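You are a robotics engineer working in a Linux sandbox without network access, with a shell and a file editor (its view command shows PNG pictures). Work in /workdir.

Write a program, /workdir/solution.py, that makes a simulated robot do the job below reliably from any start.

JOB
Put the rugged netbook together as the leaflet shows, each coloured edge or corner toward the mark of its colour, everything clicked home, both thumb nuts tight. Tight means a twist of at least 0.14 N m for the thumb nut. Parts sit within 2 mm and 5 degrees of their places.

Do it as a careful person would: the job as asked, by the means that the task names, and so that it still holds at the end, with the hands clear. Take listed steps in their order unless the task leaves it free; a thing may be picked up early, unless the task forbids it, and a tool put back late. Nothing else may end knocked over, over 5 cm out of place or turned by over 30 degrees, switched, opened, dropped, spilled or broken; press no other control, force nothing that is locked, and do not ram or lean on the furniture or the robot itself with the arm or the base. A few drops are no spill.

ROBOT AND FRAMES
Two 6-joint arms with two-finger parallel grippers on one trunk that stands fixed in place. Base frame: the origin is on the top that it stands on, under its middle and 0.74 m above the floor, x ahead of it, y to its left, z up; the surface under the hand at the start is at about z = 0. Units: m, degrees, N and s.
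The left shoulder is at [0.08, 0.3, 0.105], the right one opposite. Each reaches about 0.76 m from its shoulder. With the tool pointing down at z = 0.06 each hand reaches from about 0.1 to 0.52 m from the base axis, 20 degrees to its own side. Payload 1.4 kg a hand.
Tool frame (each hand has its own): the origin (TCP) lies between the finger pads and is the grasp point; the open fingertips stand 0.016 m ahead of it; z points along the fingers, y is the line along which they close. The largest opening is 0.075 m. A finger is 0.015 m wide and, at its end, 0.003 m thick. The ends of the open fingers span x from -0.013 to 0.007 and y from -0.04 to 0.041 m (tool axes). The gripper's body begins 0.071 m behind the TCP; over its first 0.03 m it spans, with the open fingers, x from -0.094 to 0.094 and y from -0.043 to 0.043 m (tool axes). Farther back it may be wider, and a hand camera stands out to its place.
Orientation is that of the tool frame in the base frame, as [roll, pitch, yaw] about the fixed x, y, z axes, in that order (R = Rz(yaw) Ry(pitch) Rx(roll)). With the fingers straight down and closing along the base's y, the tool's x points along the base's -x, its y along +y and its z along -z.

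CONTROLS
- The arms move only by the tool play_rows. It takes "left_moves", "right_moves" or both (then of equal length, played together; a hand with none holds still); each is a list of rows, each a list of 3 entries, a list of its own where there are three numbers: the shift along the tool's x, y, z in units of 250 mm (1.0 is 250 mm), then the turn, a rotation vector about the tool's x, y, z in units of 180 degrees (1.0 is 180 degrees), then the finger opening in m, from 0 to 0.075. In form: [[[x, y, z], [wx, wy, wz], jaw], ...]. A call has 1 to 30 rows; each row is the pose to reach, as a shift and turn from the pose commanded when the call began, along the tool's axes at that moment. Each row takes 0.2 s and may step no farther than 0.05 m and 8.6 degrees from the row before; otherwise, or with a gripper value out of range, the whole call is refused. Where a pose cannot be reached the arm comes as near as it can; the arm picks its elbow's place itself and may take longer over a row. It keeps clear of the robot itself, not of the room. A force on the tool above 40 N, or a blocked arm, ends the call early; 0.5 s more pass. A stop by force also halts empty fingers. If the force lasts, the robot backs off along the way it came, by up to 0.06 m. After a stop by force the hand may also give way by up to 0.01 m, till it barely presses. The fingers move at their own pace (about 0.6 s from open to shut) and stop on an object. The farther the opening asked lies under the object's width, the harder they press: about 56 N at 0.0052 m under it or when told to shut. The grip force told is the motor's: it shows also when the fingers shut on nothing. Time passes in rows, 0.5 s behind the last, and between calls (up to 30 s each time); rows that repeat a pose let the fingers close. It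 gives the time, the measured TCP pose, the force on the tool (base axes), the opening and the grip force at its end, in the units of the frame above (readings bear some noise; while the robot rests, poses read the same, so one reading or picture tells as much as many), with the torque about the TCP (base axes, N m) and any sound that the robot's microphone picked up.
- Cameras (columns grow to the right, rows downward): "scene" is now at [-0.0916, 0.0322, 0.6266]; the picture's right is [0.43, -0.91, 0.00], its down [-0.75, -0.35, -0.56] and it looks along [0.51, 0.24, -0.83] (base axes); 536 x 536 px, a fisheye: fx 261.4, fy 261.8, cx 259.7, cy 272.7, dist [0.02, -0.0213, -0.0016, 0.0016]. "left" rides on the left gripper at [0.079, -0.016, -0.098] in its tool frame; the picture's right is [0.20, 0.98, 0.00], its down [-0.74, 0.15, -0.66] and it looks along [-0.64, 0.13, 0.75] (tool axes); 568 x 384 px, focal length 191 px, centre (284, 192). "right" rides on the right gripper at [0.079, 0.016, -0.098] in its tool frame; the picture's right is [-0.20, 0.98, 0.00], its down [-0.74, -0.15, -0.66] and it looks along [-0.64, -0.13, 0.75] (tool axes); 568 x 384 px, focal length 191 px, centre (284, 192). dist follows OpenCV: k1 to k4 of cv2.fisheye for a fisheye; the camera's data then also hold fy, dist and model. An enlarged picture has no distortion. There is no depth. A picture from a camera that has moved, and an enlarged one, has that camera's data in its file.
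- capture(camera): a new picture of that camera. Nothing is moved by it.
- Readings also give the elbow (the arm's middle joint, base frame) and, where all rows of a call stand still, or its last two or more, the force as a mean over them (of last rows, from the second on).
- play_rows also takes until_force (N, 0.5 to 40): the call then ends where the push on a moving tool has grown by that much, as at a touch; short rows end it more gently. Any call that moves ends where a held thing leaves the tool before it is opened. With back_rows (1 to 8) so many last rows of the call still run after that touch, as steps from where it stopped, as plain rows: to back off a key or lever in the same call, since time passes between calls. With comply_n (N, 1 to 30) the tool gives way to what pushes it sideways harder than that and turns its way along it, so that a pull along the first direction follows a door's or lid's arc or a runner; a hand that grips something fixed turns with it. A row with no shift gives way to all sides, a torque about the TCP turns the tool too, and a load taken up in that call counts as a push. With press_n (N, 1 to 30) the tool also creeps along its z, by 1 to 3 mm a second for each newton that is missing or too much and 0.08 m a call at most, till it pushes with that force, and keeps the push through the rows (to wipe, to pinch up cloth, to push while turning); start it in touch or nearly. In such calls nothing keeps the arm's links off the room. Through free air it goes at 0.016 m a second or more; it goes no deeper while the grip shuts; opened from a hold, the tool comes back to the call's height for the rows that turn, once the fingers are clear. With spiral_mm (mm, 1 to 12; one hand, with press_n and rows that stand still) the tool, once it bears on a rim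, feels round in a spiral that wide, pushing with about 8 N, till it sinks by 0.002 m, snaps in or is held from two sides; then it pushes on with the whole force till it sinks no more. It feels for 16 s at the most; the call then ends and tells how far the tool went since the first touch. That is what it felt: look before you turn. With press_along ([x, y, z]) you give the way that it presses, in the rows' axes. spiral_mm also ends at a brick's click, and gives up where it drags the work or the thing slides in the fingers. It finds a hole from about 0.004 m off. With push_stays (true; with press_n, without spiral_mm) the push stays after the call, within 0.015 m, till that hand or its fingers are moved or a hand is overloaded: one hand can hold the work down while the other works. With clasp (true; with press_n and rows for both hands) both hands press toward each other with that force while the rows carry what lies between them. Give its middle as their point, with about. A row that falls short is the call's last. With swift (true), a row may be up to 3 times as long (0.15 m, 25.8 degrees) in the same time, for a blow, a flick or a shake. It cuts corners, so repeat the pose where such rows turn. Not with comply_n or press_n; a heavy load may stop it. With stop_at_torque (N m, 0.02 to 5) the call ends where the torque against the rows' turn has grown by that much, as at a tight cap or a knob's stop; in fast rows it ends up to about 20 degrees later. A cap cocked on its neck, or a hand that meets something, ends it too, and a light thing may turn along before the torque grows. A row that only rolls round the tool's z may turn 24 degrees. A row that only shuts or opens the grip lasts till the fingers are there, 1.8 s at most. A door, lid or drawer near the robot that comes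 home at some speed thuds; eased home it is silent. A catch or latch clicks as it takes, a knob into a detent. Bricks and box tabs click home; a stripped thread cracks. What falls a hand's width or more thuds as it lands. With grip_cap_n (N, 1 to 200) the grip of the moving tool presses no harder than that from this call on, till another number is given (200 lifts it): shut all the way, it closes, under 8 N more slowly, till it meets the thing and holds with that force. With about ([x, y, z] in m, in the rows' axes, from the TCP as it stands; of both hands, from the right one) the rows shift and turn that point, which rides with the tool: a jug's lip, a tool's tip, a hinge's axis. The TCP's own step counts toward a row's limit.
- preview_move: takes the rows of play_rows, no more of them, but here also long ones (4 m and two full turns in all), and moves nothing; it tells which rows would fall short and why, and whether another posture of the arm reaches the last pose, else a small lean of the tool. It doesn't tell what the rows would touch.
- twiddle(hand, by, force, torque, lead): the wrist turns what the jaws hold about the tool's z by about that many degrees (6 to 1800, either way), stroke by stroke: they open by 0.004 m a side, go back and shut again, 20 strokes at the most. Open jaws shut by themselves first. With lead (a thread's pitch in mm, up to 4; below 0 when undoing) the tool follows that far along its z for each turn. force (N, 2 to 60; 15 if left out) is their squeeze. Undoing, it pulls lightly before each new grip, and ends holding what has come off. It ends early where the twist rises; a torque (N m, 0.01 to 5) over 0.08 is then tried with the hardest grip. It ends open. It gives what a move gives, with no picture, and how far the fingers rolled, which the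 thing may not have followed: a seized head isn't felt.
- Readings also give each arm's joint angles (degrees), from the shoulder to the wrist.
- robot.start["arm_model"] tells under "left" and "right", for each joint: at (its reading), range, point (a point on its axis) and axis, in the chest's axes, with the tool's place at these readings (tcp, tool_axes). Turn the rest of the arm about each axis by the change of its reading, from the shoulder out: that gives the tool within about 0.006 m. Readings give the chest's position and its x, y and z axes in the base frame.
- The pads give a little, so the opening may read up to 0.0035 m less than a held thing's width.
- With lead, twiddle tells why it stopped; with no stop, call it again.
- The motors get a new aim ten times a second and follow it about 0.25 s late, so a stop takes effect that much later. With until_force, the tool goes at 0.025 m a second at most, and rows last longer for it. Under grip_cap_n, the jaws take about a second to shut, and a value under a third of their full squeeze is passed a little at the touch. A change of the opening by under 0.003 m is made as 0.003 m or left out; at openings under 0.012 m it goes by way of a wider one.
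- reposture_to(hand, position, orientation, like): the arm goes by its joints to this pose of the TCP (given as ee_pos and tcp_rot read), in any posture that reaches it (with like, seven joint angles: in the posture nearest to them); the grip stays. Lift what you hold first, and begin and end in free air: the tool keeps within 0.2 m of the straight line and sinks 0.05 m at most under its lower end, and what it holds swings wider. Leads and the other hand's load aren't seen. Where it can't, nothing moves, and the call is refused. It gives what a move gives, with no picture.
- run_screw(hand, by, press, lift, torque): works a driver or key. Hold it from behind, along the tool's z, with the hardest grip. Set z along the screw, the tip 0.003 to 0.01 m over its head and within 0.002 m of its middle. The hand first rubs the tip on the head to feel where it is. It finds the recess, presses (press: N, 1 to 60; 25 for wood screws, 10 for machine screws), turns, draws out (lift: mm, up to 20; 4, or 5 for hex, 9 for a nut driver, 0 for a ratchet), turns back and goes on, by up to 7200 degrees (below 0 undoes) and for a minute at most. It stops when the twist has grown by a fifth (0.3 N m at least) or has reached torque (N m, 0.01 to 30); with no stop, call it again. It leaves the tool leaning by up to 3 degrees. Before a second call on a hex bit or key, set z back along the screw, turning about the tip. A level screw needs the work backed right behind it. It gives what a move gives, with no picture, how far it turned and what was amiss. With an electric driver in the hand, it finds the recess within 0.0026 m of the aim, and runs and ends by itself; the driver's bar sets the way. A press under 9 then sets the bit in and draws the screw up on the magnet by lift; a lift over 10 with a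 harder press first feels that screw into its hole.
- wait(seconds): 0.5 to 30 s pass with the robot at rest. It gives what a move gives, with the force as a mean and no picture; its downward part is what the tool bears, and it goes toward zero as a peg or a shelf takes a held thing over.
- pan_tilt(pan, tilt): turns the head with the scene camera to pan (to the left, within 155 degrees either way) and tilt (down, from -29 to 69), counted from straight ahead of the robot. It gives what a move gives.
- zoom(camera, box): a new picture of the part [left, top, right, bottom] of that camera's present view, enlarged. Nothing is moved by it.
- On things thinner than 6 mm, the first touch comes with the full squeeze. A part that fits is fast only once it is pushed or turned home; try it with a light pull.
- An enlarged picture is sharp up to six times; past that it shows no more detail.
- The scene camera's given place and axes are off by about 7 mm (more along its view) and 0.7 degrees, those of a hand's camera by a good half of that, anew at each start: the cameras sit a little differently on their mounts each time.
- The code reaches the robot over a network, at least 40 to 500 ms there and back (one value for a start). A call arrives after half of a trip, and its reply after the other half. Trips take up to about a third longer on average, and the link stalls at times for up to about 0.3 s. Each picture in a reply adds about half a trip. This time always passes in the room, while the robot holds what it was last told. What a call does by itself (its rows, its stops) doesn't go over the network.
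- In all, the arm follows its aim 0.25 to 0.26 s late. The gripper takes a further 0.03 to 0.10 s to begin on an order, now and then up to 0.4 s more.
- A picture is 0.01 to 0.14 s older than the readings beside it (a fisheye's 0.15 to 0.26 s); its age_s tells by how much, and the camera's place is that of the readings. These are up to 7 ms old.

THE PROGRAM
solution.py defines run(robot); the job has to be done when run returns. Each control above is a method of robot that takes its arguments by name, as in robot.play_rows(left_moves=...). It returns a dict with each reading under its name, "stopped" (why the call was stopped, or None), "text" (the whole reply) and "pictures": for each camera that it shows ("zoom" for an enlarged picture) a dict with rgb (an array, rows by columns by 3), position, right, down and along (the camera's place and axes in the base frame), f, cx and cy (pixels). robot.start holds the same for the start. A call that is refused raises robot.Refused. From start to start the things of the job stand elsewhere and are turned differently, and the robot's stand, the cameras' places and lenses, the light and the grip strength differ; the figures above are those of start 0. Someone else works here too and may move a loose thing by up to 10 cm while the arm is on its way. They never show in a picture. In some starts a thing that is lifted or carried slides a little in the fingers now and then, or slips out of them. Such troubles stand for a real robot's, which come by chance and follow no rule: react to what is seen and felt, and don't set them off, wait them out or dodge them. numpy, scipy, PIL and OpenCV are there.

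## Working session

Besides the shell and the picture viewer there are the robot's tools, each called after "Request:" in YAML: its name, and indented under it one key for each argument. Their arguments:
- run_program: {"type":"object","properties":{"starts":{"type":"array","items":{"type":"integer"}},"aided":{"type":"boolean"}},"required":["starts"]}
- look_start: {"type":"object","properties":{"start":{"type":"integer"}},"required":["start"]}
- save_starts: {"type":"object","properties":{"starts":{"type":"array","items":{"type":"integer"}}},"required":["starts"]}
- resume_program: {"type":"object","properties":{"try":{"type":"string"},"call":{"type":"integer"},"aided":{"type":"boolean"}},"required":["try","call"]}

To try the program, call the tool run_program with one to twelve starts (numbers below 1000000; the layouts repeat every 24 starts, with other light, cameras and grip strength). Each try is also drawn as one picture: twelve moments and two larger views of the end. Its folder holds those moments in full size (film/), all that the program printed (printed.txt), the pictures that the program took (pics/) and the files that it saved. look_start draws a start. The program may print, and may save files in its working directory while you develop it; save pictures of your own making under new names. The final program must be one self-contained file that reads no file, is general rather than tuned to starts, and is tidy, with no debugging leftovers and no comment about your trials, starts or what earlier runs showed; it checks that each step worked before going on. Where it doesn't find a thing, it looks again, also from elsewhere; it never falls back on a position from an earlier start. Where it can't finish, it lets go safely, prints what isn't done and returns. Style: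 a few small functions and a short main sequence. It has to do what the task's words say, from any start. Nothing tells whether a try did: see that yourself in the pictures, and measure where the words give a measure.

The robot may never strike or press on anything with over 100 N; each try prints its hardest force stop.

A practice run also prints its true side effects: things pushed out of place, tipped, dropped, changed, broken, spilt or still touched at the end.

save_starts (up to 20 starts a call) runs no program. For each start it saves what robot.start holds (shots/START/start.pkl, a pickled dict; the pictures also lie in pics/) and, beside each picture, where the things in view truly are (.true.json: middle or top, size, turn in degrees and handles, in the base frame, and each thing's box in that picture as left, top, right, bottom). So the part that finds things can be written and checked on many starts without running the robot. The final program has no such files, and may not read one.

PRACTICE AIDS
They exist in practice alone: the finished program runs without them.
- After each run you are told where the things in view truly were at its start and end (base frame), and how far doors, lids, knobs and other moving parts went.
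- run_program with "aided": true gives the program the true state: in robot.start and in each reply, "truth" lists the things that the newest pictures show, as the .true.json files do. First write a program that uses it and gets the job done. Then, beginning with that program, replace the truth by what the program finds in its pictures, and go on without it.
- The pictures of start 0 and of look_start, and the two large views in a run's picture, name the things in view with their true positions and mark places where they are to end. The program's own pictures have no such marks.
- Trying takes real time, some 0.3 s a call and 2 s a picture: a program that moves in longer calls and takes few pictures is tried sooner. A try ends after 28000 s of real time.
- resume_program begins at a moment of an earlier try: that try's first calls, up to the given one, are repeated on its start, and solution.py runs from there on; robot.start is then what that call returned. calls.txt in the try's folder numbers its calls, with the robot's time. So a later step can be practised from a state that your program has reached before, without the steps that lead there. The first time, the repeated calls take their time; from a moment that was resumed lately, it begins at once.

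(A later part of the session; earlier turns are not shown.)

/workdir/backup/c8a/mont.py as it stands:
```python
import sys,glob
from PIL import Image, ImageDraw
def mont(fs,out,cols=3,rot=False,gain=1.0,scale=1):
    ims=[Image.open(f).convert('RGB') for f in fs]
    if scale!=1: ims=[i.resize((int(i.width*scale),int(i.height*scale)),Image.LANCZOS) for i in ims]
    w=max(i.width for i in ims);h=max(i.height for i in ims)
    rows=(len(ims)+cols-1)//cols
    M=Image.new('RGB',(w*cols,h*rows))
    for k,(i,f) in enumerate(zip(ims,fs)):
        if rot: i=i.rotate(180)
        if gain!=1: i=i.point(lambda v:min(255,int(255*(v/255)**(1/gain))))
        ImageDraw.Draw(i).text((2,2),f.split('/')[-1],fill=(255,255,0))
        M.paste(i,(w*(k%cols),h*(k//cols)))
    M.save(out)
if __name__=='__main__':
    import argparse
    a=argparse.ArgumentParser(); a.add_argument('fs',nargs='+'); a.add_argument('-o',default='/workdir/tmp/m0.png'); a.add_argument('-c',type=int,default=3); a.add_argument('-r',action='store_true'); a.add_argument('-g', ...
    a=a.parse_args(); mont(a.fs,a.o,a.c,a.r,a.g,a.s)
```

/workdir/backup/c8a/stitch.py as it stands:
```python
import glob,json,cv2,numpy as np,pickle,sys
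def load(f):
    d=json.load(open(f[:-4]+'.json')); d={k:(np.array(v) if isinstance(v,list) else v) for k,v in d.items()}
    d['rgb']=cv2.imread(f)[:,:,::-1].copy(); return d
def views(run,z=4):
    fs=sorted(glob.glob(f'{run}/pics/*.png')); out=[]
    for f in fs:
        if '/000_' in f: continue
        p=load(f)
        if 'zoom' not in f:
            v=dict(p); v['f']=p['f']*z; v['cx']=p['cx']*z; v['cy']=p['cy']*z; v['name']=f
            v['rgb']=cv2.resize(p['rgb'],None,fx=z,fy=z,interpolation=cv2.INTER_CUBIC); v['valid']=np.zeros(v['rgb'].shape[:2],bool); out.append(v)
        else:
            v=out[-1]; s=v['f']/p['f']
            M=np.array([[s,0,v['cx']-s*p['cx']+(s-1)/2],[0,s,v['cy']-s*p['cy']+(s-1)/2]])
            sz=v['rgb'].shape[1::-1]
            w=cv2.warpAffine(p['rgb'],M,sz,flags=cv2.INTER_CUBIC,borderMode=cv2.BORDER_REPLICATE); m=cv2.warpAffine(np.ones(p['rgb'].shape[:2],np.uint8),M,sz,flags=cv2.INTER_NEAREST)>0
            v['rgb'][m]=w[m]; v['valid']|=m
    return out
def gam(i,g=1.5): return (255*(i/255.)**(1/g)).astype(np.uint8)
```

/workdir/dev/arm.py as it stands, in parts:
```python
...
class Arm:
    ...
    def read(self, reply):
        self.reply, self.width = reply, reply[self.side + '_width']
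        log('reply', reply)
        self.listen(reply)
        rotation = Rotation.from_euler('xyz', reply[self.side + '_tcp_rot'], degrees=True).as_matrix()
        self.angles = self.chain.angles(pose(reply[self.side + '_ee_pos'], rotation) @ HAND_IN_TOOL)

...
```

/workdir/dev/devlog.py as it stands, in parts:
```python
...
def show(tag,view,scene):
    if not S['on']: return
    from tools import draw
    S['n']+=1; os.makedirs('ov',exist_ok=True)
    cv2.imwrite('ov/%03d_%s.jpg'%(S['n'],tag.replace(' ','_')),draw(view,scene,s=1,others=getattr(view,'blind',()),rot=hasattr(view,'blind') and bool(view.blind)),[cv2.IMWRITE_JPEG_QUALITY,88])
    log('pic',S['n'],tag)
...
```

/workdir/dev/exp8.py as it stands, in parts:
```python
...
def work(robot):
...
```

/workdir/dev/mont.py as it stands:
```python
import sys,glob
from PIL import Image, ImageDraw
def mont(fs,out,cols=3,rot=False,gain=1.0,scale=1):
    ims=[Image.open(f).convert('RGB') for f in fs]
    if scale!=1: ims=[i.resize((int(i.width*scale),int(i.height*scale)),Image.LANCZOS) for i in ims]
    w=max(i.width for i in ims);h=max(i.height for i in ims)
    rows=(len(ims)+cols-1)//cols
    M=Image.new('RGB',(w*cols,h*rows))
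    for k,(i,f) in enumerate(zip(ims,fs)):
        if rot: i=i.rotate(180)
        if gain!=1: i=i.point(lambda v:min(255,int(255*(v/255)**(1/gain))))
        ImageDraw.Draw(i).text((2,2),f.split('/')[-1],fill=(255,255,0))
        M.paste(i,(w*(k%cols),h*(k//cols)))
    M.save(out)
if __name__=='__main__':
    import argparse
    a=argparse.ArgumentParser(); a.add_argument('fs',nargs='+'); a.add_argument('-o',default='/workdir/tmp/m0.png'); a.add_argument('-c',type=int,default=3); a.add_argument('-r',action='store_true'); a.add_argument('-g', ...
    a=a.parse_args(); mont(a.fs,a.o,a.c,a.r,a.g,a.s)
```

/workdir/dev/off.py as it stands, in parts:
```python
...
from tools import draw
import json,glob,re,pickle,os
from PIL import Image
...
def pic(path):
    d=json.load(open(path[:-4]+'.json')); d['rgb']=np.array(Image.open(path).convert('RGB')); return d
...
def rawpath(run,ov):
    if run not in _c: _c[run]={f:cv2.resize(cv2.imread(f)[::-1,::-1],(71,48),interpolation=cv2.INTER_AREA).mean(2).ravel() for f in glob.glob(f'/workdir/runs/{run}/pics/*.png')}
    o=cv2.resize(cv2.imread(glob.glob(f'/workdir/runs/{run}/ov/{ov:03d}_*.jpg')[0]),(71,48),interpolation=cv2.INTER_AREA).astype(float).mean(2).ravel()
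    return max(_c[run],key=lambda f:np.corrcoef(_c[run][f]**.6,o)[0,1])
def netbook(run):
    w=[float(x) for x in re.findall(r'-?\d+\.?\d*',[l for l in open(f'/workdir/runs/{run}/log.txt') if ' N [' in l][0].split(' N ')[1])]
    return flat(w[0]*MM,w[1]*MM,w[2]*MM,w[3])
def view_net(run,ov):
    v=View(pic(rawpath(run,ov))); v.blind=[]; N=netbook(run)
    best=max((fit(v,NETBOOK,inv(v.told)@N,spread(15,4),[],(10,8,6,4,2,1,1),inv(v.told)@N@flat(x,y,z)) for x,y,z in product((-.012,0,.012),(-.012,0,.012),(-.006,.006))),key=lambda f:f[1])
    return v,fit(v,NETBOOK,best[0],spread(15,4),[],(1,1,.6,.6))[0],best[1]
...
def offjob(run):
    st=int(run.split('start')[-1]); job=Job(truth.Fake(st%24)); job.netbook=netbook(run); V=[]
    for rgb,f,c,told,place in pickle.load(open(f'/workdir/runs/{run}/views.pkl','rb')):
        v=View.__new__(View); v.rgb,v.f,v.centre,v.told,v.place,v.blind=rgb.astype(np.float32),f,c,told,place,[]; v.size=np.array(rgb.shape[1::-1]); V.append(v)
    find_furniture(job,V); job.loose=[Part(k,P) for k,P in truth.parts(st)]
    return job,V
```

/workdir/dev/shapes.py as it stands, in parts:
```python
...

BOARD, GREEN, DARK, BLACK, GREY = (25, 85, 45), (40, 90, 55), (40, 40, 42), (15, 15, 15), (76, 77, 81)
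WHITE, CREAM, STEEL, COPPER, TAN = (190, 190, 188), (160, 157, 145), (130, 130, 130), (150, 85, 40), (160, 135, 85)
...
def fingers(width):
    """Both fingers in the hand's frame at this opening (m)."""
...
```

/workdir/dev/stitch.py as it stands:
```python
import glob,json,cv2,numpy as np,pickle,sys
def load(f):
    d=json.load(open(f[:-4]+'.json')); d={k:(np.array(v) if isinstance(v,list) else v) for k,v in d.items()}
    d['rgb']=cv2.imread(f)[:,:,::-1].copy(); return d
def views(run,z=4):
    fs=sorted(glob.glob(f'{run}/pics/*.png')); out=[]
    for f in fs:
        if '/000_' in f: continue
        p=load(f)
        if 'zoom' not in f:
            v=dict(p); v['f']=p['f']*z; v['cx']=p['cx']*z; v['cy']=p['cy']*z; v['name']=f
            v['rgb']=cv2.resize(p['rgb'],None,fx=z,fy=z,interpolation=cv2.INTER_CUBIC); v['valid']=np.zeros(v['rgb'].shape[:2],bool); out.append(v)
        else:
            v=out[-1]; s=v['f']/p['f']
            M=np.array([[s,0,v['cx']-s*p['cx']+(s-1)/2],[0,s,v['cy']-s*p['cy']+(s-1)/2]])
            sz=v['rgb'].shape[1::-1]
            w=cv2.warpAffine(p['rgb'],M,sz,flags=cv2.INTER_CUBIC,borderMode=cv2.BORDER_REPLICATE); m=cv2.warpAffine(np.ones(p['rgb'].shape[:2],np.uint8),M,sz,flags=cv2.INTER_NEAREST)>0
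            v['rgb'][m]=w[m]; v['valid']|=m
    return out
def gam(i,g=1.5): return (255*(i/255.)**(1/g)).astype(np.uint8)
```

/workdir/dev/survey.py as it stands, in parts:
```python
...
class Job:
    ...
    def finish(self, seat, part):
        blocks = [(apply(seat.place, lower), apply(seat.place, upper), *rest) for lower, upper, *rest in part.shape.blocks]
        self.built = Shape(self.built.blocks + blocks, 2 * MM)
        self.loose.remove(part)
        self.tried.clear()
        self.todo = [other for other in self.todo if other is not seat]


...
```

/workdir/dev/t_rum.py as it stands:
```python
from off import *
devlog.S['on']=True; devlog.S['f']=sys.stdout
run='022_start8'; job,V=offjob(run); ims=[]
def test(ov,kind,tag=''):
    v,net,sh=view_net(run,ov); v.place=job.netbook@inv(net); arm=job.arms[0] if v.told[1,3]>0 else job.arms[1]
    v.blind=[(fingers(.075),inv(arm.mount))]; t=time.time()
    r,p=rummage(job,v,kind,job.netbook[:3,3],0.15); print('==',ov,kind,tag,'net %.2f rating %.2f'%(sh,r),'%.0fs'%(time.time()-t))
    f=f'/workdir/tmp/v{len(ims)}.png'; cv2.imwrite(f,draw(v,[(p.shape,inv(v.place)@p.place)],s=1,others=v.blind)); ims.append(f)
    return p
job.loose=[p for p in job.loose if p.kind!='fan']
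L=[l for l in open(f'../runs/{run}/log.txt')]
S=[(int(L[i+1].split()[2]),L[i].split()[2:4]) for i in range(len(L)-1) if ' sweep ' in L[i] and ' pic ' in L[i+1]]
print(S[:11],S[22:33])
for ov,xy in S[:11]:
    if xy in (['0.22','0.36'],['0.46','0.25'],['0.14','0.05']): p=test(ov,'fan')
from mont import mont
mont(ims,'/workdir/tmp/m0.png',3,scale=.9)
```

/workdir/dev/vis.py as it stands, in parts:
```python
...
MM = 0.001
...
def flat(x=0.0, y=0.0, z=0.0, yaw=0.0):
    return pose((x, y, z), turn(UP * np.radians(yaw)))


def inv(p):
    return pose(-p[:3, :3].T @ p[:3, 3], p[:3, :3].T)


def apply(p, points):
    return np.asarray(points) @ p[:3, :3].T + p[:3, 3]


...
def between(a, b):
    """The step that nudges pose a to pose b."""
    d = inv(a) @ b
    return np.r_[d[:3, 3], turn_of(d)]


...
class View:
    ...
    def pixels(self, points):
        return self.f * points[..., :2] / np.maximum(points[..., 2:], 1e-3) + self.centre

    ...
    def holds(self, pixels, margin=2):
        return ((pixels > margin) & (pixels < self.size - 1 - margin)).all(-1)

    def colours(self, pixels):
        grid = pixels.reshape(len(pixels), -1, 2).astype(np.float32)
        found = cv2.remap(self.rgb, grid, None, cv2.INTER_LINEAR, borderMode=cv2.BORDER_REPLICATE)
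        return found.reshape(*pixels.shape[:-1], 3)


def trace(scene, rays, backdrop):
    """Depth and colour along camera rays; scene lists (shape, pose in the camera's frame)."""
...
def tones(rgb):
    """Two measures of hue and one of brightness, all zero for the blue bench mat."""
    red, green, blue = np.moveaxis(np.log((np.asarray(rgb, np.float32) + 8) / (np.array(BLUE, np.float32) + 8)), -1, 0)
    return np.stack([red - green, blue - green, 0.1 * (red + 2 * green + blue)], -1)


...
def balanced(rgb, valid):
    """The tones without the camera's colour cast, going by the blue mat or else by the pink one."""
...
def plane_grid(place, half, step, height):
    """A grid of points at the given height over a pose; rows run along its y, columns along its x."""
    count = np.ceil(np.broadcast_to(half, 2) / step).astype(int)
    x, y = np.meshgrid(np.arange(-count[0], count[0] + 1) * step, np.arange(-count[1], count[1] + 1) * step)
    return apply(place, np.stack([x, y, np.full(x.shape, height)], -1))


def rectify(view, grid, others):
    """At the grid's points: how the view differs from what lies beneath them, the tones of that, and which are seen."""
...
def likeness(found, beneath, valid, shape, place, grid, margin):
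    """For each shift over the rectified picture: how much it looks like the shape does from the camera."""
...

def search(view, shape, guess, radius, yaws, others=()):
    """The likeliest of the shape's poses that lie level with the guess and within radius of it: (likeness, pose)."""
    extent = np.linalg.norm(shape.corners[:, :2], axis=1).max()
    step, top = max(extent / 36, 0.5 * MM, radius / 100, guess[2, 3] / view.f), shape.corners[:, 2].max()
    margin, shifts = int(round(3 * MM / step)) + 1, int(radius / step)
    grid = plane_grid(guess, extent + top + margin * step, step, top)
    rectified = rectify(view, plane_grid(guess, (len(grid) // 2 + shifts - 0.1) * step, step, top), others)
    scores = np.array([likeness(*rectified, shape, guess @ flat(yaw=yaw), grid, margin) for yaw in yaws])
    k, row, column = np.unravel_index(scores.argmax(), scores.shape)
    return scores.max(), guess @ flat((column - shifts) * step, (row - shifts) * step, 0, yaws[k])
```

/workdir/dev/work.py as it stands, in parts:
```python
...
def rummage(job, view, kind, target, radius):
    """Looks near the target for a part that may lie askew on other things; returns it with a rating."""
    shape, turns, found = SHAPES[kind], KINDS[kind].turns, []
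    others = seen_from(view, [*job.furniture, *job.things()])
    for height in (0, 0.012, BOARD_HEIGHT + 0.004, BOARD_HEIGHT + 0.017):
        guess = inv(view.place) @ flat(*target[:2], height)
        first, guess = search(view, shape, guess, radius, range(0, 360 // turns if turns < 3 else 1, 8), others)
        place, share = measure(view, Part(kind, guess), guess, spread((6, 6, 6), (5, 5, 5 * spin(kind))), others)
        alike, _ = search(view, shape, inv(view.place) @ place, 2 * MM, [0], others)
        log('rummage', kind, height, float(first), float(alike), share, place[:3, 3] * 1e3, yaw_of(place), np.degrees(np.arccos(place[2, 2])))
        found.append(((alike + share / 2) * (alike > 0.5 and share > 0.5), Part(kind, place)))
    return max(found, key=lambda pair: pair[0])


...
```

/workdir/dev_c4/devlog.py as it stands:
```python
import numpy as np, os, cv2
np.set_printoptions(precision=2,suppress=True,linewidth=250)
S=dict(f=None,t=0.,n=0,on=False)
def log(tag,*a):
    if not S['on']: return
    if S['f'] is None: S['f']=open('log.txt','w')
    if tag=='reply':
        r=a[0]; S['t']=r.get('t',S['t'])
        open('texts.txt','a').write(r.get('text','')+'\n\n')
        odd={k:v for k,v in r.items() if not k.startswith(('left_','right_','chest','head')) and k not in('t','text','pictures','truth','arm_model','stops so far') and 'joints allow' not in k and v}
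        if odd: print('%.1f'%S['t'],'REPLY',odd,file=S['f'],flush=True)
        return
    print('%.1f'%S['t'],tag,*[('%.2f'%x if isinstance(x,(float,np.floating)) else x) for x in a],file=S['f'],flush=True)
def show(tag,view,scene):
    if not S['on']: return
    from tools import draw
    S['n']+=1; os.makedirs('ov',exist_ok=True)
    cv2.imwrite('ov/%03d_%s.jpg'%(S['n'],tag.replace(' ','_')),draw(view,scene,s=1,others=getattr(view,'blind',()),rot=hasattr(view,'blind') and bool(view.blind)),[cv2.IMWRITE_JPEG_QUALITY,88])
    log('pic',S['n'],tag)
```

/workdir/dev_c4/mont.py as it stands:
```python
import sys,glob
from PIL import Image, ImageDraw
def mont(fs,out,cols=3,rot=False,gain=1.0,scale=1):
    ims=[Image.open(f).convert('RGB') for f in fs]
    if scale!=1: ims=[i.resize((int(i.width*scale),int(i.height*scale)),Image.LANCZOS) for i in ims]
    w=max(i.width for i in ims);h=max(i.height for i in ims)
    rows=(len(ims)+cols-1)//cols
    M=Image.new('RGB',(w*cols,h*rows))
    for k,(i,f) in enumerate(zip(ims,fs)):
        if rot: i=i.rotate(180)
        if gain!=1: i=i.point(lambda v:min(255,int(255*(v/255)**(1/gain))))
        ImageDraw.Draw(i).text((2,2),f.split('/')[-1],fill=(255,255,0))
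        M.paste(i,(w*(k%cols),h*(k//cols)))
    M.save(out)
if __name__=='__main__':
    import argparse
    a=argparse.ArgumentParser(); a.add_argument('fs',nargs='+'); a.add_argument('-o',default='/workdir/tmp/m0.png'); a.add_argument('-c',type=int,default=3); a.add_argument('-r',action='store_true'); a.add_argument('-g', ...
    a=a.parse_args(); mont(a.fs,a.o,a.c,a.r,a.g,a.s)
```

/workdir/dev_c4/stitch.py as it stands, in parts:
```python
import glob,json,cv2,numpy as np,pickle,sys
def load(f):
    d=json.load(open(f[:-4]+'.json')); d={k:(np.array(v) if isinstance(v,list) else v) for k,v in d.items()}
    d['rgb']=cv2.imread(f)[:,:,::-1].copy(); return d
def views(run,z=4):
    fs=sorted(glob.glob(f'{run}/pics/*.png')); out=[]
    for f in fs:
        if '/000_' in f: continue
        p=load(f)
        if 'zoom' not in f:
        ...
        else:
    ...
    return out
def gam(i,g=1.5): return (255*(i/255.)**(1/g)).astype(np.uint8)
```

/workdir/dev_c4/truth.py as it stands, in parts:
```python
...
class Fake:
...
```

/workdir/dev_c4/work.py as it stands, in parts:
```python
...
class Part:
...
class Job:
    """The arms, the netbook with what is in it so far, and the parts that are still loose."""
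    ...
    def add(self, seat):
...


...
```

```bash
cd /workdir/dev; sed -i '1s/.*/from off import *\nimport sys/' t_rum.py; sed -i 's/^import json,glob,re,pickle,os$/import json,glob,re,pickle,os,sys/' off.py; python t_rum.py | cut -c1-330
```

```text
0/0 furniture 740.00 722.00 -466.00 [548.   152.02] [ 283.07 -160.34] -6.34
[(2, ['0.14', '0.56']), (3, ['0.65', '0.43']), (4, ['0.65', '-0.13']), (5, ['0.14', '-0.40']), (6, ['0.40', '0.56']), (7, ['0.22', '0.36']), (8, ['0.46', '0.25']), (9, ['0.46', '0']), (10, ['0.50', '-0.30']), (11, ['0.28', '-0.18']), (12, ['0.14', '0.05'])] [(70, ['0.14', '0.56']), (71, ['0.65', '0.43']), (72, ['0.65', '-0.13'])
0/16 askew 0.16 0.21 [-3.01  0.59  3.59 -1.22 -3.6  -3.23]
0/16 rummage fan 0 0.26 0.03 0.16 [311.64 297.26  -0.65] 136.03 0.23
0/22 askew 0.00 0.34 [ -6.52  -6.83   3.89   8.46  -4.14 -15.4 ]
0/22 rummage fan 0.01 0.87 0.87 0.34 [235.67 247.68  15.89] 0.34 9.39
0/27 askew 0.17 0.17 [-3.75  6.05  4.23 -2.27 -3.38  4.07]
0/27 rummage fan 0.03 0.86 0.86 0.17 [277.49 259.71  26.98] 47.95 0.39
0/33 askew 0.11 0.47 [ -5.78  -6.85   3.39   8.9    0.25 -40.05]
0/33 rummage fan 0.04 0.86 0.86 0.47 [252.03 247.07  43.89] 0.11 8.73
== 7 fan  net 0.87 rating 0.00 27s
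0/46 askew 0.42 0.39 [ -0.68   3.4    1.61   5.5    5.03 -12.02]
0/46 rummage fan 0 0.55 0.36 0.42 [439.03 296.14  -5.1 ] 143.72 0.09
0/50 askew 0.00 0.23 [-1.53  5.43  4.52 -3.8  -4.82  3.69]
0/50 rummage fan 0.01 0.84 0.79 0.23 [318.02 246.47  16.52] 3.86 6.13
0/53 askew 0.13 0.18 [ -3.29  -2.73   2.59  -1.61   5.23 -19.04]
0/53 rummage fan 0.03 0.83 0.81 0.13 [319.98 227.65  27.03] 71.63 0.43
0/58 askew 0.09 0.38 [-0.04  8.19  6.01  1.31 -0.65 -0.39]
0/58 rummage fan 0.04 0.82 0.76 0.38 [315.01 235.73  46.51] -0.40 1.46
== 8 fan  net 0.94 rating 0.00 21s
0/70 askew 0.09 0.09 [ 0.32 -0.32  3.97  0.82  0.18  2.07]
0/70 rummage fan 0 0.37 0.11 0.09 [215.32 125.28  -0.63] 64.49 0.19
0/78 askew 0.38 0.24 [ -1.95   6.03   5.61  -4.36  -4.89 -14.79]
0/78 rummage fan 0.01 0.81 0.79 0.38 [237.66  77.31  12.21] 143.91 0.08
0/85 askew 0.17 0.34 [ -3.27   2.22   3.29  -5.15   0.42 -32.15]
0/86 rummage fan 0.03 0.81 0.79 0.34 [231.6   97.19  30.79] -0.12 5.10
0/94 askew 0.26 0.32 [  8.97   1.57   4.54 -17.44  11.89 -18.15]
0/95 rummage fan 0.04 0.81 0.78 0.26 [232.18 105.16  39.95] 15.75 1.51
== 12 fan  net 0.94 rating 0.00 32s
```

```bash
cd /workdir/dev; cat > t_col.py <<'E'
from off import *
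from stitch import gam
rows=[]
for run,ov in [('022_start8',7),('022_start8',8),('022_start18',38+1),('022_start1',5)]:
    job,V=offjob(run); v,net,sh=view_net(run,ov)
    grid=plane_grid(net@flat(0,.025),(.16,.12),1*MM,0.001)
    rgb=v.colours(v.pixels(grid)); ok=v.holds(v.pixels(grid))
    col=np.concatenate([trace([(NETBOOK,net)],g,BLUE)[1][None] for g in grid])
    t=balanced(rgb,ok)
    out=[]
    for name,c in dict(BOARD=BOARD,GREY=GREY,side=.6*np.array(GREY),DARK=DARK,YELLOW=YELLOW,TAN=TAN,WHITE=WHITE,BLUE=BLUE).items():
        m=cv2.erode(((np.abs(col-c).max(2)<1)&ok).astype(np.uint8),np.ones((3,3)))>0
        if m.sum()>10: out.append('%s %s'%(name,np.median(t[m],0)-tones(c)))
    print(run,ov,*out)
    rows.append(np.hstack([gam(rgb.astype(np.uint8))*ok[...,None],gam(col.astype(np.uint8)),np.clip(128+200*(t-tones(col))*ok[...,None],0,255)]).astype(np.uint8))
Image.fromarray(np.vstack([np.hstack(rows[:2]),np.hstack(rows[2:])])).save('../tmp/m0.png')
E
python t_col.py
```

```text
022_start8 7 BOARD [0.87 0.52 0.24] GREY [-0.04 -0.01  0.07] side [-0.14 -0.1  -0.16] BLUE [-0.  0. -0.]
022_start8 8 BOARD [ 0.49  0.27 -0.02] GREY [-0.02 -0.01  0.05] side [-0.07 -0.06 -0.11] DARK [-0.02 -0.01  0.03] WHITE [-0.    0.   -0.01] BLUE [-0.    0.01 -0.01]
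022_start18 39 BOARD [0.6  0.29 0.56] GREY [0.12 0.03 0.35] side [0.04 0.   0.4 ] DARK [0.11 0.04 0.54] YELLOW [0.11 0.37 0.56] TAN [ 0.47 -0.03  0.4 ] WHITE [0.1  0.06 0.01] BLUE [ 0.41 -0.16  0.2 ]
022_start1 5 BOARD [ 0.73  0.38 -0.14] GREY [-0.01 -0.01 -0.1 ] side [-0.07 -0.01 -0.18] DARK [-0.01  0.   -0.  ] YELLOW [-0.    0.14  0.02] TAN [-0.05  0.13 -0.12] WHITE [-0.02  0.03 -0.54] BLUE [ 0.27 -0.19 -0.24]
```

View /workdir/tmp/m0.png

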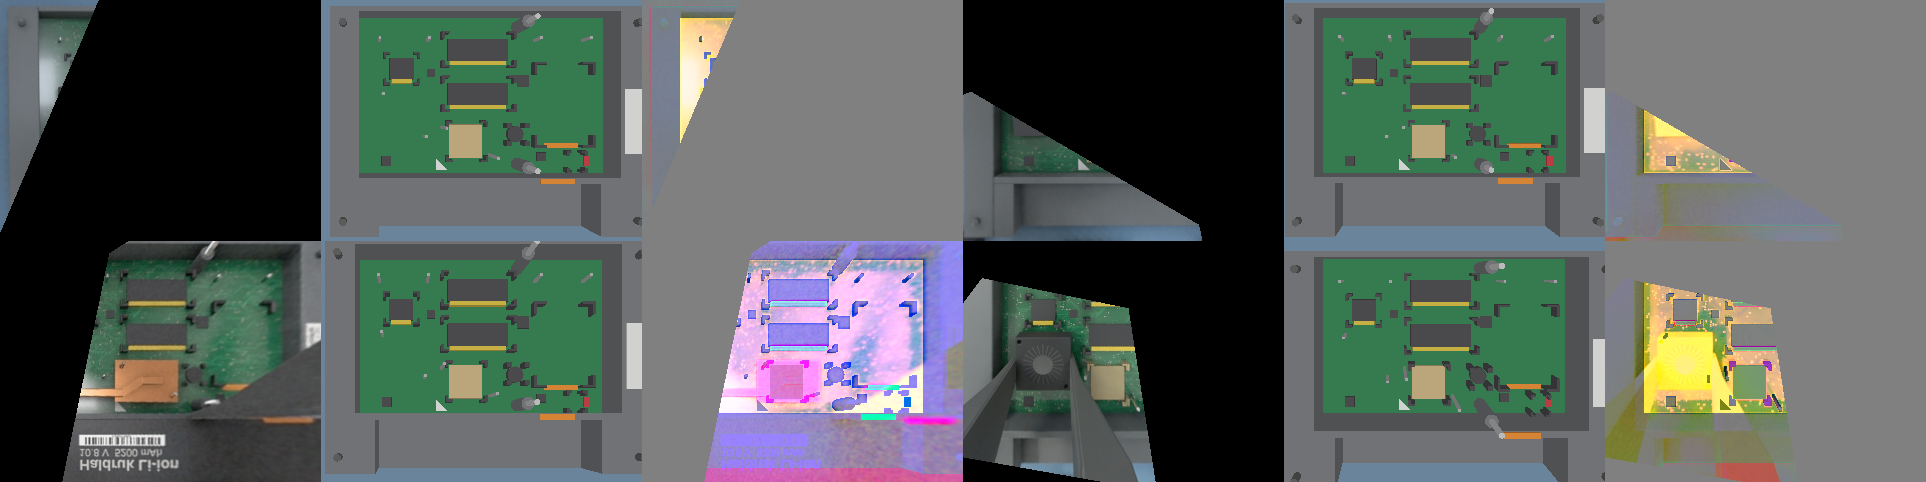

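```bash
cd /workdir; python - <<'E'
s=open('dev/vis.py').read()
b=s.index("def search(")
s=s[:b]+'''def edge_maps(rgb):
    """For each of twelve directions: how clearly the picture shows an edge that runs that way."""
    maps = []
    for angle in np.radians(range(0, 180, 15)):
        y, x = np.mgrid[-6:7, -6:7]
        along, across = x * np.cos(angle) + y * np.sin(angle), y * np.cos(angle) - x * np.sin(angle)
        kernel = across * np.exp(-along ** 2 / 18 - across ** 2 / 1.5)
        maps.append(np.linalg.norm(cv2.filter2D(rgb, -1, kernel / np.abs(kernel).sum()), axis=2))
    maps = np.maximum(maps - 0.6 * np.roll(maps, 6, 0), 0)
    return np.array([cv2.dilate(strength / (strength + 4), np.ones((3, 3))) for strength in maps.astype(np.float32)])


def outlined(maps, shape, place, yaw, step, shifts):
    """For each shift over the rectified picture: how clearly the upper edges of the turned shape show."""
    edges = shape.edges[shape.edges[:, 8] > 0.9]
    edges, eye, top = edges[::len(edges) // 120 + 1], inv(place)[:3, 3], shape.corners[:, 2].max()
    points = apply(flat(yaw=yaw), edges[:, :3])
    cells = (eye + (points - eye) * (top - eye[2]) / (points[:, 2:] - eye[2])) / step + maps.shape[1] // 2 - shifts
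    ways = np.round((np.degrees(np.arctan2(edges[:, 4], edges[:, 3])) + yaw) / 15).astype(int) % 12
    size = 2 * shifts + 1
    return sum(maps[way, y:y + size, x:x + size] for way, (x, y, _) in zip(ways, cells.round().astype(int))) / len(ways)


def search(view, shape, guess, radius, yaws, others, by_edges=False):
    """The likeliest of the shape's poses that lie level with the guess and within radius of it: (likeness, pose)."""
    extent = np.linalg.norm(shape.corners[:, :2], axis=1).max()
    step, top = max(extent / 36, 0.5 * MM, radius / 100, guess[2, 3] / view.f), shape.corners[:, 2].max()
    margin, shifts = int(round(3 * MM / step)) + 1, int(radius / step)
    grid = plane_grid(guess, extent + top + margin * step, step, top)
    wide = plane_grid(guess, (len(grid) // 2 + shifts - 0.1) * step, step, top)
    rectified = rectify(view, wide, others)
    scores = np.array([likeness(*rectified, shape, guess @ flat(yaw=yaw), grid, margin) for yaw in yaws])
    if by_edges:
        maps = edge_maps(view.colours(view.pixels(wide))) * rectified[2]
        scores = np.clip(scores, 0, 0.7) * [outlined(maps, shape, guess, yaw, step, shifts) for yaw in yaws]
    k, row, column = np.unravel_index(scores.argmax(), scores.shape)
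    return scores.max(), guess @ flat((column - shifts) * step, (row - shifts) * step, 0, yaws[k])
'''
open('dev/vis.py','w').write(s)
s=open('dev/work.py').read()
s=s.replace("range(0, 360 // turns if turns < 3 else 1, 8), others)","range(0, 360 // turns if turns < 3 else 1, 6), others, True)")
open('dev/work.py','w').write(s)
s=open('dev/shapes.py').read()
s=s.replace("BOARD, GREEN, DARK, BLACK, GREY = (25, 85, 45),","BOARD, GREEN, DARK, BLACK, GREY = (38, 72, 50),")
open('dev/shapes.py','w').write(s)
E
cd dev; cat > t_rum.py <<'E'
from off import *
import work
cases=[]
try: cases=pickle.load(open('../tmp/rum.pkl','rb'))
except Exception:
  for run in ['022_start1','022_start0','022_start18','022_start8']:
    L=open(f'../runs/{run}/log.txt').readlines(); done=[]; last=None; seen=set(); N=netbook(run)
    for i,l in enumerate(L):
        if ' pic ' in l and l.split()[3]=='inspect' and 'TRUE' in L[i-1]:
            kind=re.search(r'TRUE (.*?) \[',L[i-1])[1]; mine=np.array(re.search(r'mine \[(.*?)\]',L[i-1])[1].split(),float)*MM
            s=min([k for k,s in enumerate(SEATS) if s.kind==kind],key=lambda k:np.linalg.norm((N@SEATS[k].place)[:3,3]-mine))
            if last is not None and s!=last and last not in done: done.append(last)
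            last=s; ov=int(l.split()[2]); f=pic(rawpath(run,ov))['f']
            if (s,f<300) in seen: continue
            seen.add((s,f<300)); v,net,sh=view_net(run,ov); cases.append((run,ov,s,done[:],v,net,sh))
  pickle.dump(cases,open('../tmp/rum.pkl','wb'))
LOG=[]; work.log=lambda *a:LOG.append(a)
for run,ov,s,done,v,net,sh in cases:
    job=Job(truth.Fake(int(run.split('start')[1]))); job.netbook=netbook(run)
    for k in done: job.loose.append(Part(SEATS[k].kind,np.eye(4))); job.finish(SEATS[k],job.loose[0])
    v.place=job.netbook@inv(net); v.blind=[(fingers(.04),inv(job.arms[0].mount))]; t=time.time(); LOG.clear()
    g=job.netbook@SEATS[s].place
    r,p=rummage(job,v,SEATS[s].kind,g[:3,3]+[.02,-.03,0],0.1)
    print(run[4:],ov,p.kind,'f%.0f net %.2f rating %.2f'%(v.f,sh,r),(between(g,p.place)*U).round(),'%.0fs'%(time.time()-t),' | '.join('%.2f %.2f %.2f %.0f'%(*a[3:6],np.linalg.norm(a[6]-g[:3,3]*1e3)) for a in LOG if a[0]=='rummage'),flush=True)
E
timeout 570 python t_rum.py | cut -c1-230
```

```text
start1 6 fan f449 net 0.71 rating 1.33 [ -0.   0.  -1.  -1.  -1. 180.] 21s 0.02 0.09 0.51 77 | 0.40 0.92 0.82 1 | 0.47 0.92 0.82 1 | 0.43 0.83 0.36 18
start1 14 processor f527 net 0.71 rating 1.28 [-1. -0.  1.  1.  4.  1.] 22s 0.05 0.30 0.50 148 | 0.07 0.12 0.69 141 | 0.59 0.87 0.83 2 | 0.47 0.81 0.58 4
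start1 19 heat sink f415 net 0.70 rating 1.16 [ 0.  0. -1. -0. -0.  0.] 29s 0.09 0.23 0.37 135 | 0.26 0.40 0.48 95 | 0.53 0.75 0.82 1 | 0.40 0.65 0.49 18
start1 25 coin cell f632 net 0.57 rating 0.00 [-61. 109. -22.  -0.  -1.  89.] 2s 0.00 0.02 0.20 127 | 0.00 0.08 0.00 97 | 0.28 0.46 1.00 3 | 0.23 0.66 0.28 37
start1 36 wireless card f577 net 0.74 rating 1.35 [ 0. -0.  2.  1.  1.  1.] 16s 0.00 0.01 0.08 93 | 0.09 0.30 0.00 37 | 0.64 0.88 0.93 2 | 0.62 0.87 0.91 2
start1 37 wireless card f191 net 0.78 rating 1.22 [ 2. -2.  7. -2. -1.  0.] 20s 0.01 0.03 0.14 80 | 0.11 0.19 0.17 53 | 0.62 0.73 0.88 5 | 0.59 0.78 0.87 8
start1 44 memory f429 net 0.62 rating 1.29 [-1. -0.  3.  2.  1. -0.] 18s 0.00 0.01 0.00 85 | 0.01 0.02 0.00 76 | 0.62 0.81 0.95 3 | 0.54 0.81 0.96 3
start1 52 inlet f622 net 0.74 rating 1.42 [ 0.  0. -1.  0. -3. -0.] 13s 0.01 0.00 0.51 85 | 0.65 0.92 0.97 5 | 0.65 0.92 0.97 3 | 0.65 0.92 0.98 1
start1 55 inlet f191 net 0.77 rating 1.15 [  2.   8. -11.   0.  -1.   1.] 14s 0.17 0.45 0.44 136 | 0.66 0.74 0.82 14 | 0.66 0.68 0.91 7 | 0.63 0.72 0.85 12
start0 16 speaker f502 net 0.74 rating 1.22 [  -1.    1.   -1.   -0.    3. -180.] 18s 0.05 0.07 0.25 44 | 0.50 0.81 0.80 2 | 0.50 0.81 0.80 1 | 0.37 0.69 0.55 15
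start0 25 inlet f519 net 0.86 rating 1.13 [  0.  -1.   1. -11.  -3.  -2.] 13s 0.09 0.30 0.80 121 | 0.47 0.67 0.76 10 | 0.51 0.72 0.83 1 | 0.36 0.73 0.61 30
start0 26 inlet f191 net 0.93 rating 1.22 [ 1. -2.  2. -3. -3. -2.] 12s 0.13 0.31 0.81 94 | 0.61 0.85 0.69 12 | 0.60 0.81 0.82 3 | 0.62 0.77 0.54 21
start0 34 disk f328 net 0.75 rating 1.44 [-0. -0.  0.  0. -0.  0.] 19s 0.08 0.40 0.12 150 | 0.50 0.77 0.44 13 | 0.53 0.94 0.99 0 | 0.51 0.84 0.63 18
start0 40 cover f191 net 0.30 rating 1.28 [ -54.   54.  -26.   -0.    1. -180.] 37s 0.10 0.22 0.41 135 | 0.32 0.78 1.00 80 | 0.35 0.76 0.40 63 | 0.35 0.70 0.28 77
start0 50 battery f268 net 0.26 rating 1.04 [-10.   0.   5.  -2.   4.   2.] 13s 0.32 0.54 0.93 27 | 0.38 0.52 0.61 6 | 0.38 0.63 0.83 11 | 0.39 0.38 0.43 93
start0 57 foot f555 net 0.46 rating 1.40 [ 1. -2.  7.  1. -1. 91.] 4s 0.02 0.11 0.70 92 | 0.02 0.10 0.70 76 | 0.59 0.92 0.58 9 | 0.60 0.96 0.88 8
start18 5 processor f484 net 0.65 rating 1.26 [ 0. -0.  0.  0.  0. -0.] 17s 0.13 0.31 0.47 143 | 0.24 0.32 0.51 132 | 0.53 0.83 0.85 0 | 0.46 0.83 0.86 0
start18 16 heat sink f367 net 0.67 rating 1.15 [-0.  0. -1.  0. -0. -0.] 24s 0.13 0.39 0.31 122 | 0.24 0.46 0.57 14 | 0.53 0.76 0.79 1 | 0.38 0.62 0.35 25
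start18 35 inlet f581 net 0.81 rating 1.28 [-1.  2. -4. -3. -1. -2.] 8s 0.19 0.11 0.69 96 | 0.61 0.88 0.79 4 | 0.61 0.86 0.81 1 | 0.62 0.84 0.71 2/workdir/dev/work.py:51: RuntimeWarning: invalid value encountered in arccos
  log('rummage', kind, height, float(first), float(alike), share, place[:3, 3] * 1e3, yaw_of(place), np.degrees(np.arccos(place[2, 2])))
```

```bash
cd /workdir && wc -l dev/*.py && cat solution.py
```

```text
    27 dev/an008.py
    23 dev/an009a.py
    37 dev/an009b.py
    19 dev/an009c.py
    22 dev/an010.py
    10 dev/an010b.py
    32 dev/an012.py
    18 dev/an012b.py
    15 dev/an015.py
     7 dev/an016.py
    28 dev/an021.py
    20 dev/an021b.py
    12 dev/an021c.py
    20 dev/an022.py
    13 dev/an_k.py
   314 dev/arm.py
    47 dev/bot0.py
    60 dev/calib.py
    35 dev/devlog.py
    34 dev/exp1.py
    53 dev/exp2.py
    56 dev/exp3.py
    19 dev/exp4.py
    79 dev/exp5.py
    22 dev/exp6.py
    22 dev/exp7.py
    26 dev/exp8.py
    22 dev/fing0.py
    29 dev/fing1.py
    23 dev/fing2.py
    24 dev/fing3.py
    27 dev/fit_chassis.py
    26 dev/fit_chassis2.py
    31 dev/fit_chassis3.py
    21 dev/fit_chassis4.py
    21 dev/fit_cover.py
    30 dev/fit_parts.py
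    34 dev/fit_parts2.py
    28 dev/fit_parts3.py
    39 dev/gather1.py
    33 dev/kin.py
   137 dev/main.py
    18 dev/mont.py
    26 dev/off.py
   105 dev/plan.py
    13 dev/raw.py
    44 dev/sfm.py
   104 dev/shapes.py
    75 dev/shapes_old.py
    20 dev/stitch.py
   268 dev/survey.py
    18 dev/t_bat.py
    13 dev/t_chain.py
    14 dev/t_choose.py
    16 dev/t_col.py
    14 dev/t_fing.py
    13 dev/t_mat.py
    22 dev/t_meas.py
    18 dev/t_mos.py
    14 dev/t_net.py
    11 dev/t_ov.py
    18 dev/t_plan.py
    24 dev/t_rum.py
    15 dev/t_sink.py
    29 dev/t_survey.py
    14 dev/t_top.py
    16 dev/t_trav.py
    63 dev/tools.py
    17 dev/truth.py
   370 dev/vis.py
   390 dev/work.py
   235 dev/work_old.py
  3612 total
import sys; sys.path.insert(0,'/workdir/dev')
import main
from main import *
import devlog,os,pickle,truth,traceback,time
def work(robot):
    st=int(os.getcwd().split('start')[-1]); job=Job(robot); t=time.time()
    views=prepare(job); log('PREPARED',[(k,job.lacking(k)) for k in SHAPES if job.lacking(k)])
    pickle.dump([(v.rgb.astype(np.uint8),v.f,v.centre,v.told,v.place) for v in views],open('views.pkl','wb'))
    n=[0]; keep=main.recover; sec=main.secure
    def rec(job):
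        keep(job); n[0]+=1
        if n[0]>2: raise Mishap('stop')
    def secure2(job,seat,part):
        sec(job,seat,part)
        if st in (8,0) and not KINDS[seat.kind].push:
            push_home(job,seat,part,(10,20,32)); inspect(job,job.at_work,part); log('TESTPRESS',seat.kind,job.clicked())
    main.recover=rec; main.secure=secure2
    for seat in {8:SEATS[:4]+SEATS[15:16],1:SEATS[:3]+SEATS[4:7]+SEATS[10:11],0:SEATS[8:9]+SEATS[10:13]+SEATS[15:17],18:SEATS[:4]+SEATS[10:11]+SEATS[15:16]}[st]:
        n[0]=0
        try: fill(job,seat)
        except Mishap as e: log('GAVE UP',e); job.loose=[p for p in job.loose if not p.seated]
    job.use(None); log('END')
def run(robot):
    devlog.S['on']=True
    try: work(robot)
    except Exception: log('CRASH',traceback.format_exc())
```

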